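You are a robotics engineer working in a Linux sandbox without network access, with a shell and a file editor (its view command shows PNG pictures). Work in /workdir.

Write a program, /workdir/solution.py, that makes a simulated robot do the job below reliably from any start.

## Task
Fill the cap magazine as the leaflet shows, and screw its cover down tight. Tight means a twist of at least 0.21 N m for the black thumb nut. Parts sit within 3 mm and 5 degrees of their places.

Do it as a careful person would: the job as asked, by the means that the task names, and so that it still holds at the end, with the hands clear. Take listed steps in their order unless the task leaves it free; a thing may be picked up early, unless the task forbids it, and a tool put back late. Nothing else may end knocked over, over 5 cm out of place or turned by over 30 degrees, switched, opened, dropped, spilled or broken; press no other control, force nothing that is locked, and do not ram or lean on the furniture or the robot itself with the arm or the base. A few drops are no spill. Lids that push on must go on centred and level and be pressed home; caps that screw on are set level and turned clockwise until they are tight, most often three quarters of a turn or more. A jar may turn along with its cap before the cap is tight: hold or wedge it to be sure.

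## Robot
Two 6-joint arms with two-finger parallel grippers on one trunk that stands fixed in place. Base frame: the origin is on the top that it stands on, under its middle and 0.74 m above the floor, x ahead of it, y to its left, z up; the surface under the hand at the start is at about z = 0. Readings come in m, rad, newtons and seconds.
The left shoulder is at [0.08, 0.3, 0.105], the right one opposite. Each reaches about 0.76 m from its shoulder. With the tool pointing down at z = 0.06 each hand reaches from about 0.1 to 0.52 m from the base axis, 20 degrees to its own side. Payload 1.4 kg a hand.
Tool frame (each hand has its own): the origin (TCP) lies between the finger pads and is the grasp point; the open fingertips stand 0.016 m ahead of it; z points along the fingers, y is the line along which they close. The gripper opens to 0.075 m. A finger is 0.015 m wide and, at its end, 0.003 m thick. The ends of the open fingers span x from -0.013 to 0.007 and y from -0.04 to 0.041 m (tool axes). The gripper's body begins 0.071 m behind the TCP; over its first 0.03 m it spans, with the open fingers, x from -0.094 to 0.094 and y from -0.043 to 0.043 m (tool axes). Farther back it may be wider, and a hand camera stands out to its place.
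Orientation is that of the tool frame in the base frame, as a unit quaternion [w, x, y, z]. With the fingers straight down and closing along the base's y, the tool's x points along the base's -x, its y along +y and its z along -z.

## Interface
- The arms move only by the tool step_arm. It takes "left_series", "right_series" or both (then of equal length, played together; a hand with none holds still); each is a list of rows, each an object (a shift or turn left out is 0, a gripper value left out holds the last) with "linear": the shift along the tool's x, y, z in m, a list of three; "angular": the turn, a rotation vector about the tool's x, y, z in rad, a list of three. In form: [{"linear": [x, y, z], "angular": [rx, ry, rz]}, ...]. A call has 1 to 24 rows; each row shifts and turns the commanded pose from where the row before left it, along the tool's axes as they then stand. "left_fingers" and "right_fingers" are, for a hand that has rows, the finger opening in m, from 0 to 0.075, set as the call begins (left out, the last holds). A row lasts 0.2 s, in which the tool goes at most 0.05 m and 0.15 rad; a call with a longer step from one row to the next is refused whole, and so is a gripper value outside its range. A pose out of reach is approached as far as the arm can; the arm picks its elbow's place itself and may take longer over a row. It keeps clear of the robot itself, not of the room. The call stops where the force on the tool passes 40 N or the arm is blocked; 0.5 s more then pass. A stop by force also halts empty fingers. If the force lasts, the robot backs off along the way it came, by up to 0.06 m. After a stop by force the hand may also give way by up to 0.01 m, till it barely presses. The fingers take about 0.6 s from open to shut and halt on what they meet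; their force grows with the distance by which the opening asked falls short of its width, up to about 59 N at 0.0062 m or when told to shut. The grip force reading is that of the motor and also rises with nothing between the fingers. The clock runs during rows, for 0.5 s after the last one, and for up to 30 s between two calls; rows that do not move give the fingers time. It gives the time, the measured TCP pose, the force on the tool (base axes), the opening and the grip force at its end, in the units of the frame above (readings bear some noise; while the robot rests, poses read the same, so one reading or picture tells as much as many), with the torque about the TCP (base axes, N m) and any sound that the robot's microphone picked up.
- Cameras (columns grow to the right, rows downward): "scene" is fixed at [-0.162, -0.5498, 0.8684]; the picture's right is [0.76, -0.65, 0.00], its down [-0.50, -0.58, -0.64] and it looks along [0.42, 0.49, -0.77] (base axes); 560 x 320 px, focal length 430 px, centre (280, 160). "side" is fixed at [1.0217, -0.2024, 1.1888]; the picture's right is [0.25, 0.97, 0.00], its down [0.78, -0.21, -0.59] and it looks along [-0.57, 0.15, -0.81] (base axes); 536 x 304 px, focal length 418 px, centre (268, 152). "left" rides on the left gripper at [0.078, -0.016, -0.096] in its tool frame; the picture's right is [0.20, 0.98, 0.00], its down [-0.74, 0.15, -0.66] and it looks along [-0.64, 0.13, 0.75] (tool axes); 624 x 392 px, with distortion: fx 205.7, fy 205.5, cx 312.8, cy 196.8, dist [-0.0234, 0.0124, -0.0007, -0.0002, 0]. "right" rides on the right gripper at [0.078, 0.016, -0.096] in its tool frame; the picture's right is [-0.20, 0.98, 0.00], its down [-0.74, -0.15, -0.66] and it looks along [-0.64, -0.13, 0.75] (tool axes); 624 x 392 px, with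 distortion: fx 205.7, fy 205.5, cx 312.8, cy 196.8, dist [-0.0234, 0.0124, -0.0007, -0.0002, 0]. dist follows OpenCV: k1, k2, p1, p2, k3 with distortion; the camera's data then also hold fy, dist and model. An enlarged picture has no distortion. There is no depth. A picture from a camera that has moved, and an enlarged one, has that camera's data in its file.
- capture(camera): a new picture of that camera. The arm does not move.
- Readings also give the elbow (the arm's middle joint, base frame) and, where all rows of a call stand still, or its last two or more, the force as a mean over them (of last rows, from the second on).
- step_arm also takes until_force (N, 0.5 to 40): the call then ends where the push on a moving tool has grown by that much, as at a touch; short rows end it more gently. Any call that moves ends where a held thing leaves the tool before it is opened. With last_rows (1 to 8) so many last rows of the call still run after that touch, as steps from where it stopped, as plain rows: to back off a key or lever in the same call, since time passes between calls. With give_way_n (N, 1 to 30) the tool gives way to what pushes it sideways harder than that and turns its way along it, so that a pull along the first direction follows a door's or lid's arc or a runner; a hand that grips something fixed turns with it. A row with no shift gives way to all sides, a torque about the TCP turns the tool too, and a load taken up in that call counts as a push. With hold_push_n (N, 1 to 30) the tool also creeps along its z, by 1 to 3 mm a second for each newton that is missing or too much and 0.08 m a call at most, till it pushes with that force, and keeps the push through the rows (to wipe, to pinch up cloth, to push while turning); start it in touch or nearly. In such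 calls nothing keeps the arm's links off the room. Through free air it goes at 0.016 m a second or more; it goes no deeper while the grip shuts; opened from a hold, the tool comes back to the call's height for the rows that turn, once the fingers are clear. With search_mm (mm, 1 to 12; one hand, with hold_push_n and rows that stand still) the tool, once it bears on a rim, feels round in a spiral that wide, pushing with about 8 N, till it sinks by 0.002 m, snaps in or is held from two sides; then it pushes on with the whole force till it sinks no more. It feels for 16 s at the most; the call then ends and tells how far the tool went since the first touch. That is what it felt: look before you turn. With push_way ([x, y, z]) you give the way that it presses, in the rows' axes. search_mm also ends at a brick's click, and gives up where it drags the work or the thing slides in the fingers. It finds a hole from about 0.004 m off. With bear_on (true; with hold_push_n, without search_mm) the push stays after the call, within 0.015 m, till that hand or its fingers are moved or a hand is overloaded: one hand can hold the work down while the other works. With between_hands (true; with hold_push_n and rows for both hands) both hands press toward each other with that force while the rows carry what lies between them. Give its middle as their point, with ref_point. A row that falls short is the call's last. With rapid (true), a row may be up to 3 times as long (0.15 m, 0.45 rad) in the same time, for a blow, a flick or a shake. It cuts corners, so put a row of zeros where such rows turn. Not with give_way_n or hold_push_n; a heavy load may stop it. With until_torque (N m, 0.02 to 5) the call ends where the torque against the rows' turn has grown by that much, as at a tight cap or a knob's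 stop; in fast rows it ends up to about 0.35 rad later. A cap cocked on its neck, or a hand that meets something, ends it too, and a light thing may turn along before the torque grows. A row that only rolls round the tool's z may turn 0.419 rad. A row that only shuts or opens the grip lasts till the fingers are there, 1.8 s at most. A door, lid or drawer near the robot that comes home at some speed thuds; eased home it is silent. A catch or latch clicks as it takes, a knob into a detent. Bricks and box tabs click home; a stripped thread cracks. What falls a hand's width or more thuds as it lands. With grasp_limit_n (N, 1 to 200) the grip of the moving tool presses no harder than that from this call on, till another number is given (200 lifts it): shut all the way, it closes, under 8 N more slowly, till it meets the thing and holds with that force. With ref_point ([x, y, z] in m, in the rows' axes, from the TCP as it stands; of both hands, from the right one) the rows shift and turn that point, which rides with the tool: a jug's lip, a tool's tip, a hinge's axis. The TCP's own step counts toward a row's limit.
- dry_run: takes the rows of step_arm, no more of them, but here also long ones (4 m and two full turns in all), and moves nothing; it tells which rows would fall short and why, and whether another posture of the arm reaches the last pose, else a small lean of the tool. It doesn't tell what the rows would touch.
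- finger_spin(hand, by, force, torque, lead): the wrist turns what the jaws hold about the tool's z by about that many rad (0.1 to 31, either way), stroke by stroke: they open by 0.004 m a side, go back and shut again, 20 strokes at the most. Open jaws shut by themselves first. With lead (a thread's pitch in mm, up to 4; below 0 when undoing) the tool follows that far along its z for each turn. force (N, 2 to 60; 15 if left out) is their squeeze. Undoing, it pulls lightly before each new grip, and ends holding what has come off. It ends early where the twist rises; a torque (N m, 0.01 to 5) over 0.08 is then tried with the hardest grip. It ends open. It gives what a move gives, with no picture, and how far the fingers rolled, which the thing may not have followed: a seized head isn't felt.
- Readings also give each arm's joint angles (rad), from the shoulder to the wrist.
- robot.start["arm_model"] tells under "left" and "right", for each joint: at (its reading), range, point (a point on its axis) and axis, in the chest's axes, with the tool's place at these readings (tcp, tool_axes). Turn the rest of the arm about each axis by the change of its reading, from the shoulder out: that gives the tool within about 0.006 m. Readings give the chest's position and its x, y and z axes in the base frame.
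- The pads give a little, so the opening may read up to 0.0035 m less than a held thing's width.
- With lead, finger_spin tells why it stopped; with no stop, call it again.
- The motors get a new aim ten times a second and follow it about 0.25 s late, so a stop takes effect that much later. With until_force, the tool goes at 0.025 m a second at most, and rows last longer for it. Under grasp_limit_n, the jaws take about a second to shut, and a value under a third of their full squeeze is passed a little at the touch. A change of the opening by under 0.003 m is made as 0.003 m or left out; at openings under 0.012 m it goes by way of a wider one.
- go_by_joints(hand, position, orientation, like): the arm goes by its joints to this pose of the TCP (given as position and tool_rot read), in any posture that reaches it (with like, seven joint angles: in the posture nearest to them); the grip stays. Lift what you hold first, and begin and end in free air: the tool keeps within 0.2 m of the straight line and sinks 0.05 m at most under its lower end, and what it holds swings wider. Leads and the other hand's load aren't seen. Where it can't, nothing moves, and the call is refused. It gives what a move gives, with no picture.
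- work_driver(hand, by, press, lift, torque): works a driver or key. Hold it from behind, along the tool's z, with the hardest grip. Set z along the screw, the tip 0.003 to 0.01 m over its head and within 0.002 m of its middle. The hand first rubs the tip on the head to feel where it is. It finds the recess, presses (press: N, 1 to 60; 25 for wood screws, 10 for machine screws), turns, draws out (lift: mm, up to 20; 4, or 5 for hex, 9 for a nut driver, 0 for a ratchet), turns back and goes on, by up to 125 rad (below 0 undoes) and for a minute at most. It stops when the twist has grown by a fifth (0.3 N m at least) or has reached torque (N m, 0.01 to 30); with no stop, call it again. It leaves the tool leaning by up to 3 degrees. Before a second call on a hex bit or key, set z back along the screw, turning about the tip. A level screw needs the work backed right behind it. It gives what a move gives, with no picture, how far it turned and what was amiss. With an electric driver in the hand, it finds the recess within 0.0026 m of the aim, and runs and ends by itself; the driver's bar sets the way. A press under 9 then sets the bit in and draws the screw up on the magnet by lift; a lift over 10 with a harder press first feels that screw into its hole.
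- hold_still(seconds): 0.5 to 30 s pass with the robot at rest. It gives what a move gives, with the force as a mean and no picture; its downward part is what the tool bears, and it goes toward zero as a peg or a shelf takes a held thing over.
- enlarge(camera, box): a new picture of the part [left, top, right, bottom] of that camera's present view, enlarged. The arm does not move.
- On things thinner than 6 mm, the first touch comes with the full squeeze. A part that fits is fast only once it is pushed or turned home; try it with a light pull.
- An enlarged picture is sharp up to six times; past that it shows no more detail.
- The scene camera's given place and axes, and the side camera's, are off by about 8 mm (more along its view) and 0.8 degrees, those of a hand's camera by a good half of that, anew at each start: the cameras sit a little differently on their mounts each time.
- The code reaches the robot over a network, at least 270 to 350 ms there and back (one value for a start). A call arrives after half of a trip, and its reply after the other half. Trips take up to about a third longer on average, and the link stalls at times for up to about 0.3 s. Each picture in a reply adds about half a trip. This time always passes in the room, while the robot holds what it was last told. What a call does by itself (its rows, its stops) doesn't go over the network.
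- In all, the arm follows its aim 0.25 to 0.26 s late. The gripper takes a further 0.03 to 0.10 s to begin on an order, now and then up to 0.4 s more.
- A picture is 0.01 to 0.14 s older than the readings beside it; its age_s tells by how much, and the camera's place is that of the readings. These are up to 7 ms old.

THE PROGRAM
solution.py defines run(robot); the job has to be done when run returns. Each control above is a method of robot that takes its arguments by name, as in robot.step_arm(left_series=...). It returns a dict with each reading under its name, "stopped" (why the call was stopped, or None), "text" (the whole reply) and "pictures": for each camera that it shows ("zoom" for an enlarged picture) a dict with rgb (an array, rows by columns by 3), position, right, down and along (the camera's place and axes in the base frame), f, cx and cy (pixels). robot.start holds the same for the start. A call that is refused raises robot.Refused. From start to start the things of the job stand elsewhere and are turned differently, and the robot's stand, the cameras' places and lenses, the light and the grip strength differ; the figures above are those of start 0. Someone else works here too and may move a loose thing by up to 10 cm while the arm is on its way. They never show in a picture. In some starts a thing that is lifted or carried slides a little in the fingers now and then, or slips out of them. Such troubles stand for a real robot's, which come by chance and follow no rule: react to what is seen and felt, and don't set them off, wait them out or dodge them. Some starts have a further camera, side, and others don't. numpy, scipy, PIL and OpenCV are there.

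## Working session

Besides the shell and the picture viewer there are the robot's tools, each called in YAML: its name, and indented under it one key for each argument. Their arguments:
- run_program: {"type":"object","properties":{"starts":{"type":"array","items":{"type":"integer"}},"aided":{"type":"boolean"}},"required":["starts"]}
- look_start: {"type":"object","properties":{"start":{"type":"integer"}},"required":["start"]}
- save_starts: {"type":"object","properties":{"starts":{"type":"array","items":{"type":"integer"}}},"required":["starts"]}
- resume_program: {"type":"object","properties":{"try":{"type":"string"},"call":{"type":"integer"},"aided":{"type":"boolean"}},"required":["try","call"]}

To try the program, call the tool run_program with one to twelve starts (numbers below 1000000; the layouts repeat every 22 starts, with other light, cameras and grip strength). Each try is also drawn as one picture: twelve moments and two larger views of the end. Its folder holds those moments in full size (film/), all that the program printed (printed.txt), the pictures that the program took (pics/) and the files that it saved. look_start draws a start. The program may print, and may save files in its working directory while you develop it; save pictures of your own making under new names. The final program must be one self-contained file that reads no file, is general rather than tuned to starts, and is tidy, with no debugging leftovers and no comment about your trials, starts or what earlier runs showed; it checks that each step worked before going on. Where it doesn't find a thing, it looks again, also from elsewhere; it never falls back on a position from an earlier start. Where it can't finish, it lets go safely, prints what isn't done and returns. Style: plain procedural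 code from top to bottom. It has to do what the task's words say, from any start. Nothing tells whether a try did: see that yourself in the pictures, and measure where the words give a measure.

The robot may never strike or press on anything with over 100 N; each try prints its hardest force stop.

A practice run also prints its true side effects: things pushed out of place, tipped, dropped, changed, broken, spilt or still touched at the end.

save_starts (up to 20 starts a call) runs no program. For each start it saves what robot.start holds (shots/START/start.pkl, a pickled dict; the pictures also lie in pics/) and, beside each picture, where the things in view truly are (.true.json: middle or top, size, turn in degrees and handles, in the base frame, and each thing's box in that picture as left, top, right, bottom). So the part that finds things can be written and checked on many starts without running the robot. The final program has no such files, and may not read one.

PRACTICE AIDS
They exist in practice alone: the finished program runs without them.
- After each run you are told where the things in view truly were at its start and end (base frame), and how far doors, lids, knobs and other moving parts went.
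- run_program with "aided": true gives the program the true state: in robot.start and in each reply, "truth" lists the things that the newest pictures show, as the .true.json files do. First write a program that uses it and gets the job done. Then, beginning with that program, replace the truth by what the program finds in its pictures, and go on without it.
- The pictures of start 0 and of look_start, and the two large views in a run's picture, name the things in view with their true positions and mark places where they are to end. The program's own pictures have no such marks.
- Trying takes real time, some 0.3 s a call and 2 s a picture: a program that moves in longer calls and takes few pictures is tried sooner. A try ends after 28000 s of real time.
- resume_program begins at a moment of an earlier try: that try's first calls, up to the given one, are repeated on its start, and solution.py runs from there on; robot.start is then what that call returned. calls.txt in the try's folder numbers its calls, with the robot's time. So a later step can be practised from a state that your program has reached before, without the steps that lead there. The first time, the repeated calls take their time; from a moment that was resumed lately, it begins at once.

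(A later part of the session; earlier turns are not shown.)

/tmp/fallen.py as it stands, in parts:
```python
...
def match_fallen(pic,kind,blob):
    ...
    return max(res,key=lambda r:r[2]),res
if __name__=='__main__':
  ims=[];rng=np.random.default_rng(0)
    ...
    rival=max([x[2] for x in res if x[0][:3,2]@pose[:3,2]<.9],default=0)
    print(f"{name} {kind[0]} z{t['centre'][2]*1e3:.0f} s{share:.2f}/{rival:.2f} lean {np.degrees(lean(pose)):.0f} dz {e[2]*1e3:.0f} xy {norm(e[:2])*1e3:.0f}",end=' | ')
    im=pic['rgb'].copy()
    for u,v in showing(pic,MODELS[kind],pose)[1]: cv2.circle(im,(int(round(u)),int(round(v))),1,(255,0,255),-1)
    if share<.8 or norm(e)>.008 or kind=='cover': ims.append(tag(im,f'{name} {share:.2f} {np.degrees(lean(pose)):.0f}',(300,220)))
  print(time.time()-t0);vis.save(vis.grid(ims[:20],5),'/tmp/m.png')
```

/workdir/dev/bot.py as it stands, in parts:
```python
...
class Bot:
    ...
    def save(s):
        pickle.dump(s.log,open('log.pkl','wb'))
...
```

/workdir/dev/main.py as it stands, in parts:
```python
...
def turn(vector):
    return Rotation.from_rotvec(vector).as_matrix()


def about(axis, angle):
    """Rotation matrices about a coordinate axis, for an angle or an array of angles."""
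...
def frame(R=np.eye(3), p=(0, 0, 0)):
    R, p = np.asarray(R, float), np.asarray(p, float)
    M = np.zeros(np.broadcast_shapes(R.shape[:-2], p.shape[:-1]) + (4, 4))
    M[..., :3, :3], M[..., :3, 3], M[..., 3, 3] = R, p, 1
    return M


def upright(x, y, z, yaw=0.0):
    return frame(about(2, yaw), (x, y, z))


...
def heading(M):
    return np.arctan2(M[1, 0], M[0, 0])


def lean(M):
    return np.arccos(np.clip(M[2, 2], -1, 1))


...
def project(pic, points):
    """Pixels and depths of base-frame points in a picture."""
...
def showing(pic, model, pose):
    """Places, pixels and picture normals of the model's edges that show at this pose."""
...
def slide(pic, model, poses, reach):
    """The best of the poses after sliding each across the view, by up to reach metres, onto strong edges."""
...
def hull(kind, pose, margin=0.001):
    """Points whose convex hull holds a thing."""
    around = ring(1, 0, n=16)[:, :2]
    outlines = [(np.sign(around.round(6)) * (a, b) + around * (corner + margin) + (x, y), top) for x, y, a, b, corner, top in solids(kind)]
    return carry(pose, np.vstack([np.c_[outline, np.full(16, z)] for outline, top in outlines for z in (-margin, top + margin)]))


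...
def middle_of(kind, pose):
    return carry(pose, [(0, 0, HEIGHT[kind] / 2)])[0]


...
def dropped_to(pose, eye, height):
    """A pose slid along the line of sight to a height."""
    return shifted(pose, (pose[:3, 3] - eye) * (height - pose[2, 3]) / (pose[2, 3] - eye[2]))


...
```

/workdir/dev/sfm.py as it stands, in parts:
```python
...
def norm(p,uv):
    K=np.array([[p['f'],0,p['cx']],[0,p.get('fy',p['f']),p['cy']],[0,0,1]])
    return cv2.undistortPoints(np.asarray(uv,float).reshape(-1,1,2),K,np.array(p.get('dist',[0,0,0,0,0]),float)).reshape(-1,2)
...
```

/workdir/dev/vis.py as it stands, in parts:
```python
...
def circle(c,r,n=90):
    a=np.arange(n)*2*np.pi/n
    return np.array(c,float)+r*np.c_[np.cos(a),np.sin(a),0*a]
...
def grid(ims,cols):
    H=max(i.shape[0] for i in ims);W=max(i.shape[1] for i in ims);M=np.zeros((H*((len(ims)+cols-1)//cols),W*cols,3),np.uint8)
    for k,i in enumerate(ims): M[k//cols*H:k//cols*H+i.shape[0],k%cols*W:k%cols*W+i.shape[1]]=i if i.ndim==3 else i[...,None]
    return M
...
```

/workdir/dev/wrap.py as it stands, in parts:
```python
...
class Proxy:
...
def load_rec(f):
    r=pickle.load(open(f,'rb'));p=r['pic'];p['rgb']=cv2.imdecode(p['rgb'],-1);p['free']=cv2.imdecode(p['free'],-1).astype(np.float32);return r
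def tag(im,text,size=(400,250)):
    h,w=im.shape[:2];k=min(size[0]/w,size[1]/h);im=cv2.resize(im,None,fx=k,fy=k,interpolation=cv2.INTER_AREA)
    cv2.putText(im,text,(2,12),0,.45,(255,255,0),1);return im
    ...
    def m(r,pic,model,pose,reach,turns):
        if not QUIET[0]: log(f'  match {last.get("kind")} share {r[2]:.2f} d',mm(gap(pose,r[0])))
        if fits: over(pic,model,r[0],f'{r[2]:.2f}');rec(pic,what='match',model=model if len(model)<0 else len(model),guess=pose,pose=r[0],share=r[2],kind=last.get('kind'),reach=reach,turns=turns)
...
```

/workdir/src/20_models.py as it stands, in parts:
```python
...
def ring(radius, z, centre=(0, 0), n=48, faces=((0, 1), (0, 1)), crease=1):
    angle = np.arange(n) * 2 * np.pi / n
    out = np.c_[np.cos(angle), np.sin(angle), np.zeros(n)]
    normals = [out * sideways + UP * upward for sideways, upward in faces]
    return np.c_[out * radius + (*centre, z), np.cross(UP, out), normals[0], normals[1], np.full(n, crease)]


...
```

View /tmp/m.png

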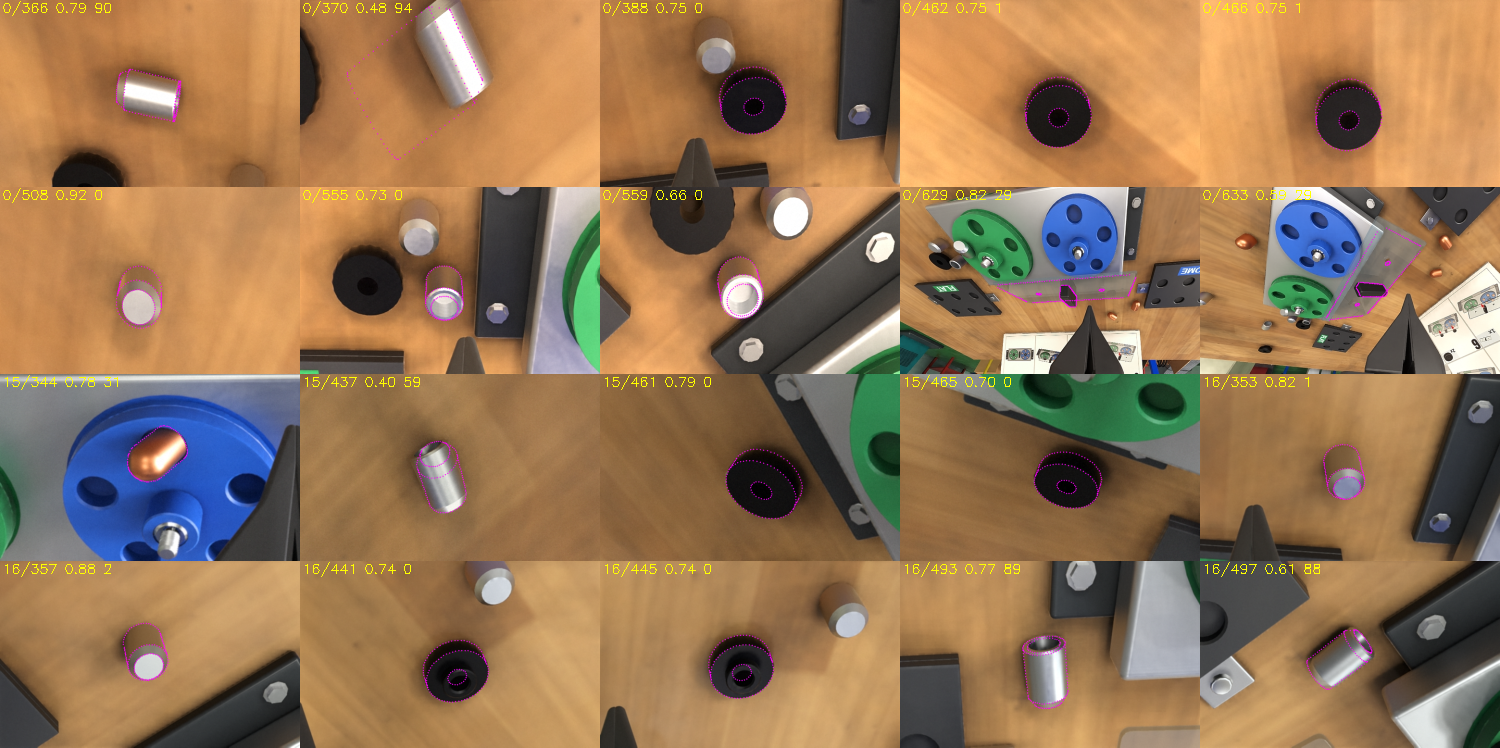

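```bash
cd /workdir && cat > /tmp/z.py <<'E'
import sys;sys.path.insert(0,'/tmp')
from fallen import *
ims=[]
for s,n in[(16,332),(5,560),(16,550),(5,322),(0,559),(16,493),(15,437),(16,445)]:
    r=load_rec(f'/workdir/runs/028_start{s}/rec/{n:05d}.pkl');pic=r['pic'];c=np.array(r['truth']['centre'])+r['off']
    (pose,info,share),res=match_fallen(pic,r['kind'],upright(*c))
    uv,d=project(pic,middle_of(r['kind'],pose));h=(.016 if r['kind']!='nut' else .021)*pic['f']/d;k=190/h
    A=np.array([[k,0,190-k*uv[0]],[0,k,190-k*uv[1]]]);im=cv2.warpAffine(pic['rgb'],A,(380,380),flags=cv2.INTER_CUBIC)
    if r['kind']=='nut': im=(255*(im/255.)**.5).astype(np.uint8)
    for p in showing(pic,MODELS[r['kind']],pose)[1]: cv2.circle(im,tuple(int(round(v)) for v in A@[*p,1]),1,(0,255,255),-1)
    ims.append(tag(im,f'{s}/{n} {share:.2f} {np.degrees(lean(pose)):.0f}',(380,380)))
vis.save(vis.grid(ims,4),'/tmp/m.png')
E
OMP_NUM_THREADS=1 python3 /tmp/z.py
```

```text
(no output)
```

View /tmp/m.png

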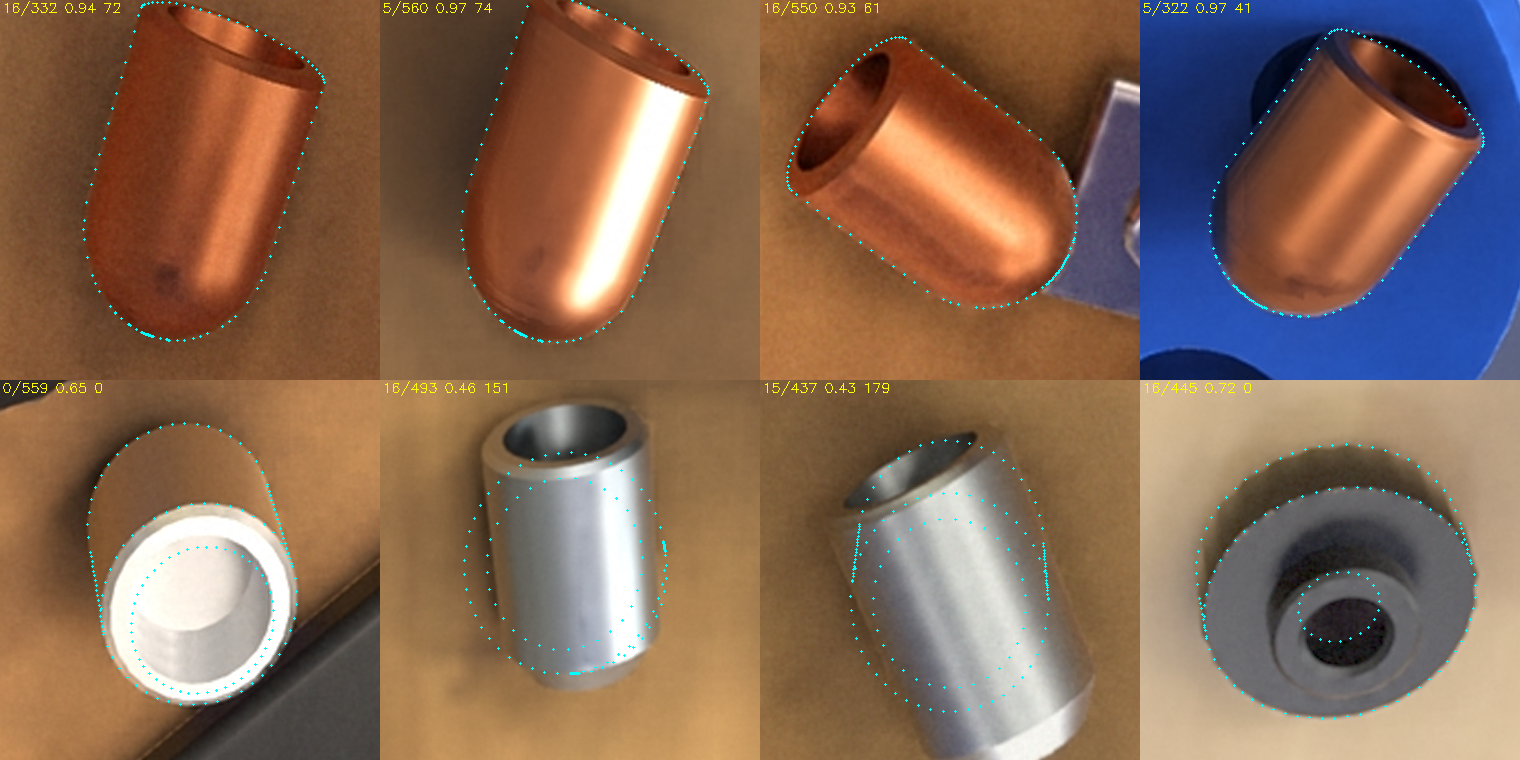

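```bash
cd /workdir && python3 - <<'E'
s=open('/tmp/fallen.py').read()
a=s.index('HOLLOW=');b=s.index("if __name__")
s=s[:a]+'''UNDER=((0,-1),(0,-1))
for k in CAPS: MODELS[k]=np.vstack([MODELS[k],ring(0.006,0,n=40,faces=UNDER)])
MODELS['nut']=np.vstack([MODELS['nut'],ring(0.0073,0,n=32,faces=UNDER),ring(0.0044,0,n=24,faces=UNDER)])
def tumbles(kind, yaw):
    around=np.arange(16)*np.pi/8
    if kind in SMALL: return np.concatenate([about(1,[0,np.pi])]+[about(2,around)@about(1,a) for a in ((0.6,np.pi/2,2.2) if kind in CAPS else (np.pi/2,))])[:,None]
    leans=[turn(a*np.c_[np.cos(around[::2]),np.sin(around[::2]),np.zeros(8)]) for a in (0.2,0.45)]
    return np.concatenate([np.eye(3)[None],*leans])[:,None]@about(2,yaw+TURNS[kind][::2])
def merit(pic,kind,r):
    n=len(showing(pic,MODELS[kind],r[0])[0]);low=hull(kind,r[0],0)[:,2].min()
    return r[2]*n**.25*np.interp(low,(-.02,-.006,.06,.08),(.5,1,1,.5))
def match_fallen(pic,kind,blob):
    eye,model=pic['pose'][:3,3],MODELS[kind];foot=frame(p=-HEIGHT[kind]/2*UP);sp=[.02,.02,.02,.3,.3,.3]
    places=np.array([dropped_to(blob,eye,z)[:3,3] for z in (0.01,0.03,0.052)])
    starts=[slide(pic,model,(frame(R[:,None],places)@foot).reshape(-1,4,4),0.008) for R in tumbles(kind,heading(blob))]
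    res=sorted((fit(pic,model,s,sp) for s in starts),key=lambda r:-merit(pic,kind,r))
    flip=frame(about(0,np.pi),HEIGHT[kind]*UP)
    res+=[fit(pic,model,s,sp) for r in res[:4] for s in (r[0],r[0]@flip)]
    return max(res,key=lambda r:merit(pic,kind,r)),res
'''+s[b:]
s=s.replace('''print(f"{name} {kind[0]} z{t['centre'][2]*1e3:.0f} s{share:.2f}/{rival:.2f} lean {np.degrees(lean(pose)):.0f} dz {e[2]*1e3:.0f} xy {norm(e[:2])*1e3:.0f}",end=' | ')''','''(lean(pose)>.06 or share<.7 or abs(e[2])>.005) and print(f"{name} {kind[0]}{t['centre'][2]*1e3:.0f} {share:.2f} L{np.degrees(lean(pose)):.0f} dz{e[2]*1e3:.0f}",end=' | ')''').replace("share<.8 or norm(e)>.008 or kind=='cover'","share<.7")
open('/tmp/fallen.py','w').write(s)
E
nproc; for k in dome flat "nut cover"; do (OMP_NUM_THREADS=1 timeout 550 python3 /tmp/fallen.py $k > "/tmp/o_$k.txt" 2>&1 &) ; done; sleep 100; cat /tmp/o_*.txt
```

```text
2
0/415 d8 0.99 L90 dz3 | 0/419 d8 0.97 L91 dz1 | 0/530 d8 1.00 L86 dz2 | 0/534 d8 0.74 L45 dz3 | 15/344 d50 0.79 L31 dz2 | 15/348 d50 0.91 L32 dz2 | 16/332 d7 0.91 L72 dz2 | 16/336 d7 0.73 L42 dz2 | 16/399 d8 0.91 L91 dz2 | 16/403 d8 0.91 L91 dz2 | 16/467 d8 0.95 L90 dz-0 | 16/471 d8 1.00 L91 dz3 | 16/550 d8 0.90 L92 dz2 | 16/554 d8 0.94 L90 dz-1 | 5/322 d50 0.98 L42 dz1 | 5/326 d50 0.74 L38 dz2 | 5/463 d8 0.92 L93 dz2 | 5/467 d8 0.99 L92 dz-0 | 5/511 d50 0.66 L85 dz6 | 5/515 d50 0.76 L36 dz8 | 5/560 d7 0.67 L86 dz8 | 0.8679666519165039
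0/366 f8 0.82 L91 dz1 | 0/370 f8 0.61 L92 dz8 | 0/555 f11 0.94 L180 dz-0 | 0/559 f11 0.83 L180 dz0 | 0/602 f50 0.97 L51 dz1 | 0/606 f50 0.45 L28 dz-2 | 15/365 f8 0.89 L90 dz1 | 15/369 f8 0.92 L90 dz2 | 15/433 f8 0.91 L91 dz1 | 15/437 f8 0.50 L91 dz1 | 16/353 f11 0.82 L1 dz11 | 16/357 f11 0.86 L1 dz7 | 16/493 f8 0.56 L96 dz2 | 16/497 f8 0.84 L91 dz2 | 5/410 f8 0.82 L90 dz1 | 5/414 f8 0.97 L91 dz2 | 5/484 f8 0.88 L91 dz2 | 5/488 f8 0.92 L90 dz1 | 5/537 f11 0.83 L1 dz6 | 0.9678201675415039
0/629 c36 0.99 L154 dz-11 | 0/633 c36 0.98 L157 dz-8 | 15/465 n8 0.70 L1 dz-7 | 16/441 n8 0.77 L180 dz-1 | 16/445 n8 0.73 L180 dz-2 | 16/575 c38 1.00 L151 dz-11 | 16/579 c38 0.79 L30 dz1 | 1.1669161319732666
Traceback (most recent call last):
  File "/tmp/fallen.py", line 37, in <module>
    print(time.time()-t0);vis.save(vis.grid(ims[:20],5),'/tmp/m.png')
                                   ~~~~~~~~^^^^^^^^^^^^
  File "/workdir/dev/vis.py", line 25, in grid
    H=max(i.shape[0] for i in ims);W=max(i.shape[1] for i in ims);M=np.zeros((H*((len(ims)+cols-1)//cols),W*cols,3),np.uint8)
ValueError: max() iterable argument is empty
```

```bash
cd /workdir && python3 - <<'E'
s=open('/tmp/fallen.py').read()
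a=s.index('def match_fallen');b=s.index("if __name__")
s=s[:a]+'''def shrunk(pic,by):
    small={key:cv2.resize(pic[key],None,fx=1/by,fy=1/by,interpolation=cv2.INTER_AREA) for key in('rgb','free')}
    return dict(small,pose=pic['pose'],**{key:pic[key]/by for key in('f','cx','cy')})
def match_fallen(pic,kind,blob):
    eye,model=pic['pose'][:3,3],MODELS[kind];foot=frame(p=-HEIGHT[kind]/2*UP);sp=[.02,.02,.02,.3,.3,.3]
    places=np.array([dropped_to(blob,eye,z)[:3,3] for z in (0.01,0.03,0.052)])
    small=shrunk(pic,max(1,pic['f']*RADIUS[kind]/norm(places[0]-eye)/(16 if kind in SMALL else 80)))
    starts=[slide(small,model,(frame(R[:,None],places)@foot).reshape(-1,4,4),0.008) for R in tumbles(kind,heading(blob))]
    res=sorted((fit(small,model,s,sp) for s in starts),key=lambda r:-merit(small,kind,r))
    flips=[np.eye(4),frame(about(0,np.pi),HEIGHT[kind]*UP)][:1+(kind in SMALL)]
    res=[fit(pic,model,fit(small,model,r[0]@f,sp)[0],sp) for r in res[:8] for f in flips]
    return max(res,key=lambda r:merit(pic,kind,r)),res
'''+s[b:]
s=s.replace('ring(0.006,0,','ring(0.00615,0,').replace('vis.save(','ims and vis.save(')
open('/tmp/fallen.py','w').write(s)
E
OMP_NUM_THREADS=1 timeout 550 python3 /tmp/fallen.py dome > /tmp/o_dome.txt 2>&1 & OMP_NUM_THREADS=1 timeout 550 python3 /tmp/fallen.py flat nut cover; wait; cat /tmp/o_dome.txt
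```

```text
0/366 f8 0.80 L91 dz1 | 0/370 f8 0.63 L92 dz8 | 0/388 n8 0.55 L34 dz-1 | 0/392 n8 0.64 L20 dz1 | 0/436 f11 0.92 L2 dz5 | 0/462 n8 0.68 L28 dz2 | 0/466 n8 0.69 L23 dz4 | 0/555 f11 0.86 L180 dz-1 | 0/559 f11 0.79 L180 dz-2 | 0/602 f50 0.96 L51 dz1 | 0/606 f50 0.59 L131 dz-13 | 0/629 c36 0.68 L27 dz2 | 0/633 c36 0.71 L27 dz1 | 15/365 f8 0.81 L90 dz-0 | 15/369 f8 0.89 L90 dz1 | 15/433 f8 0.92 L91 dz1 | 15/437 f8 0.80 L91 dz1 | 16/353 f11 0.81 L1 dz12 | 16/357 f11 0.85 L2 dz8 | 16/441 n8 0.77 L180 dz-1 | 16/445 n8 0.72 L180 dz-2 | 16/493 f8 0.81 L90 dz1 | 16/497 f8 0.82 L90 dz2 | 16/575 c38 0.68 L29 dz2 | 16/579 c38 0.79 L30 dz1 | 5/410 f8 0.61 L81 dz1 | 5/414 f8 0.92 L90 dz2 | 5/442 n8 0.76 L1 dz5 | 5/484 f8 0.87 L91 dz2 | 5/488 f8 0.92 L90 dz1 | 0.6743831634521484
0/415 d8 1.00 L91 dz3 | 0/419 d8 0.95 L92 dz0 | 0/530 d8 0.96 L87 dz2 | 0/534 d8 0.92 L92 dz1 | 15/344 d50 0.79 L31 dz2 | 15/348 d50 0.89 L32 dz2 | 16/332 d7 0.94 L73 dz2 | 16/336 d7 0.79 L94 dz2 | 16/399 d8 0.91 L91 dz2 | 16/403 d8 0.93 L91 dz2 | 16/467 d8 0.94 L90 dz-0 | 16/471 d8 0.99 L92 dz2 | 16/550 d8 0.87 L92 dz1 | 16/554 d8 0.94 L90 dz-1 | 5/322 d50 0.83 L28 dz5 | 5/326 d50 0.92 L46 dz1 | 5/463 d8 0.92 L93 dz2 | 5/467 d8 0.99 L91 dz1 | 5/511 d50 0.94 L71 dz1 | 5/515 d50 0.68 L39 dz6 | 5/560 d7 0.87 L94 dz3 | 0.9167728424072266
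```

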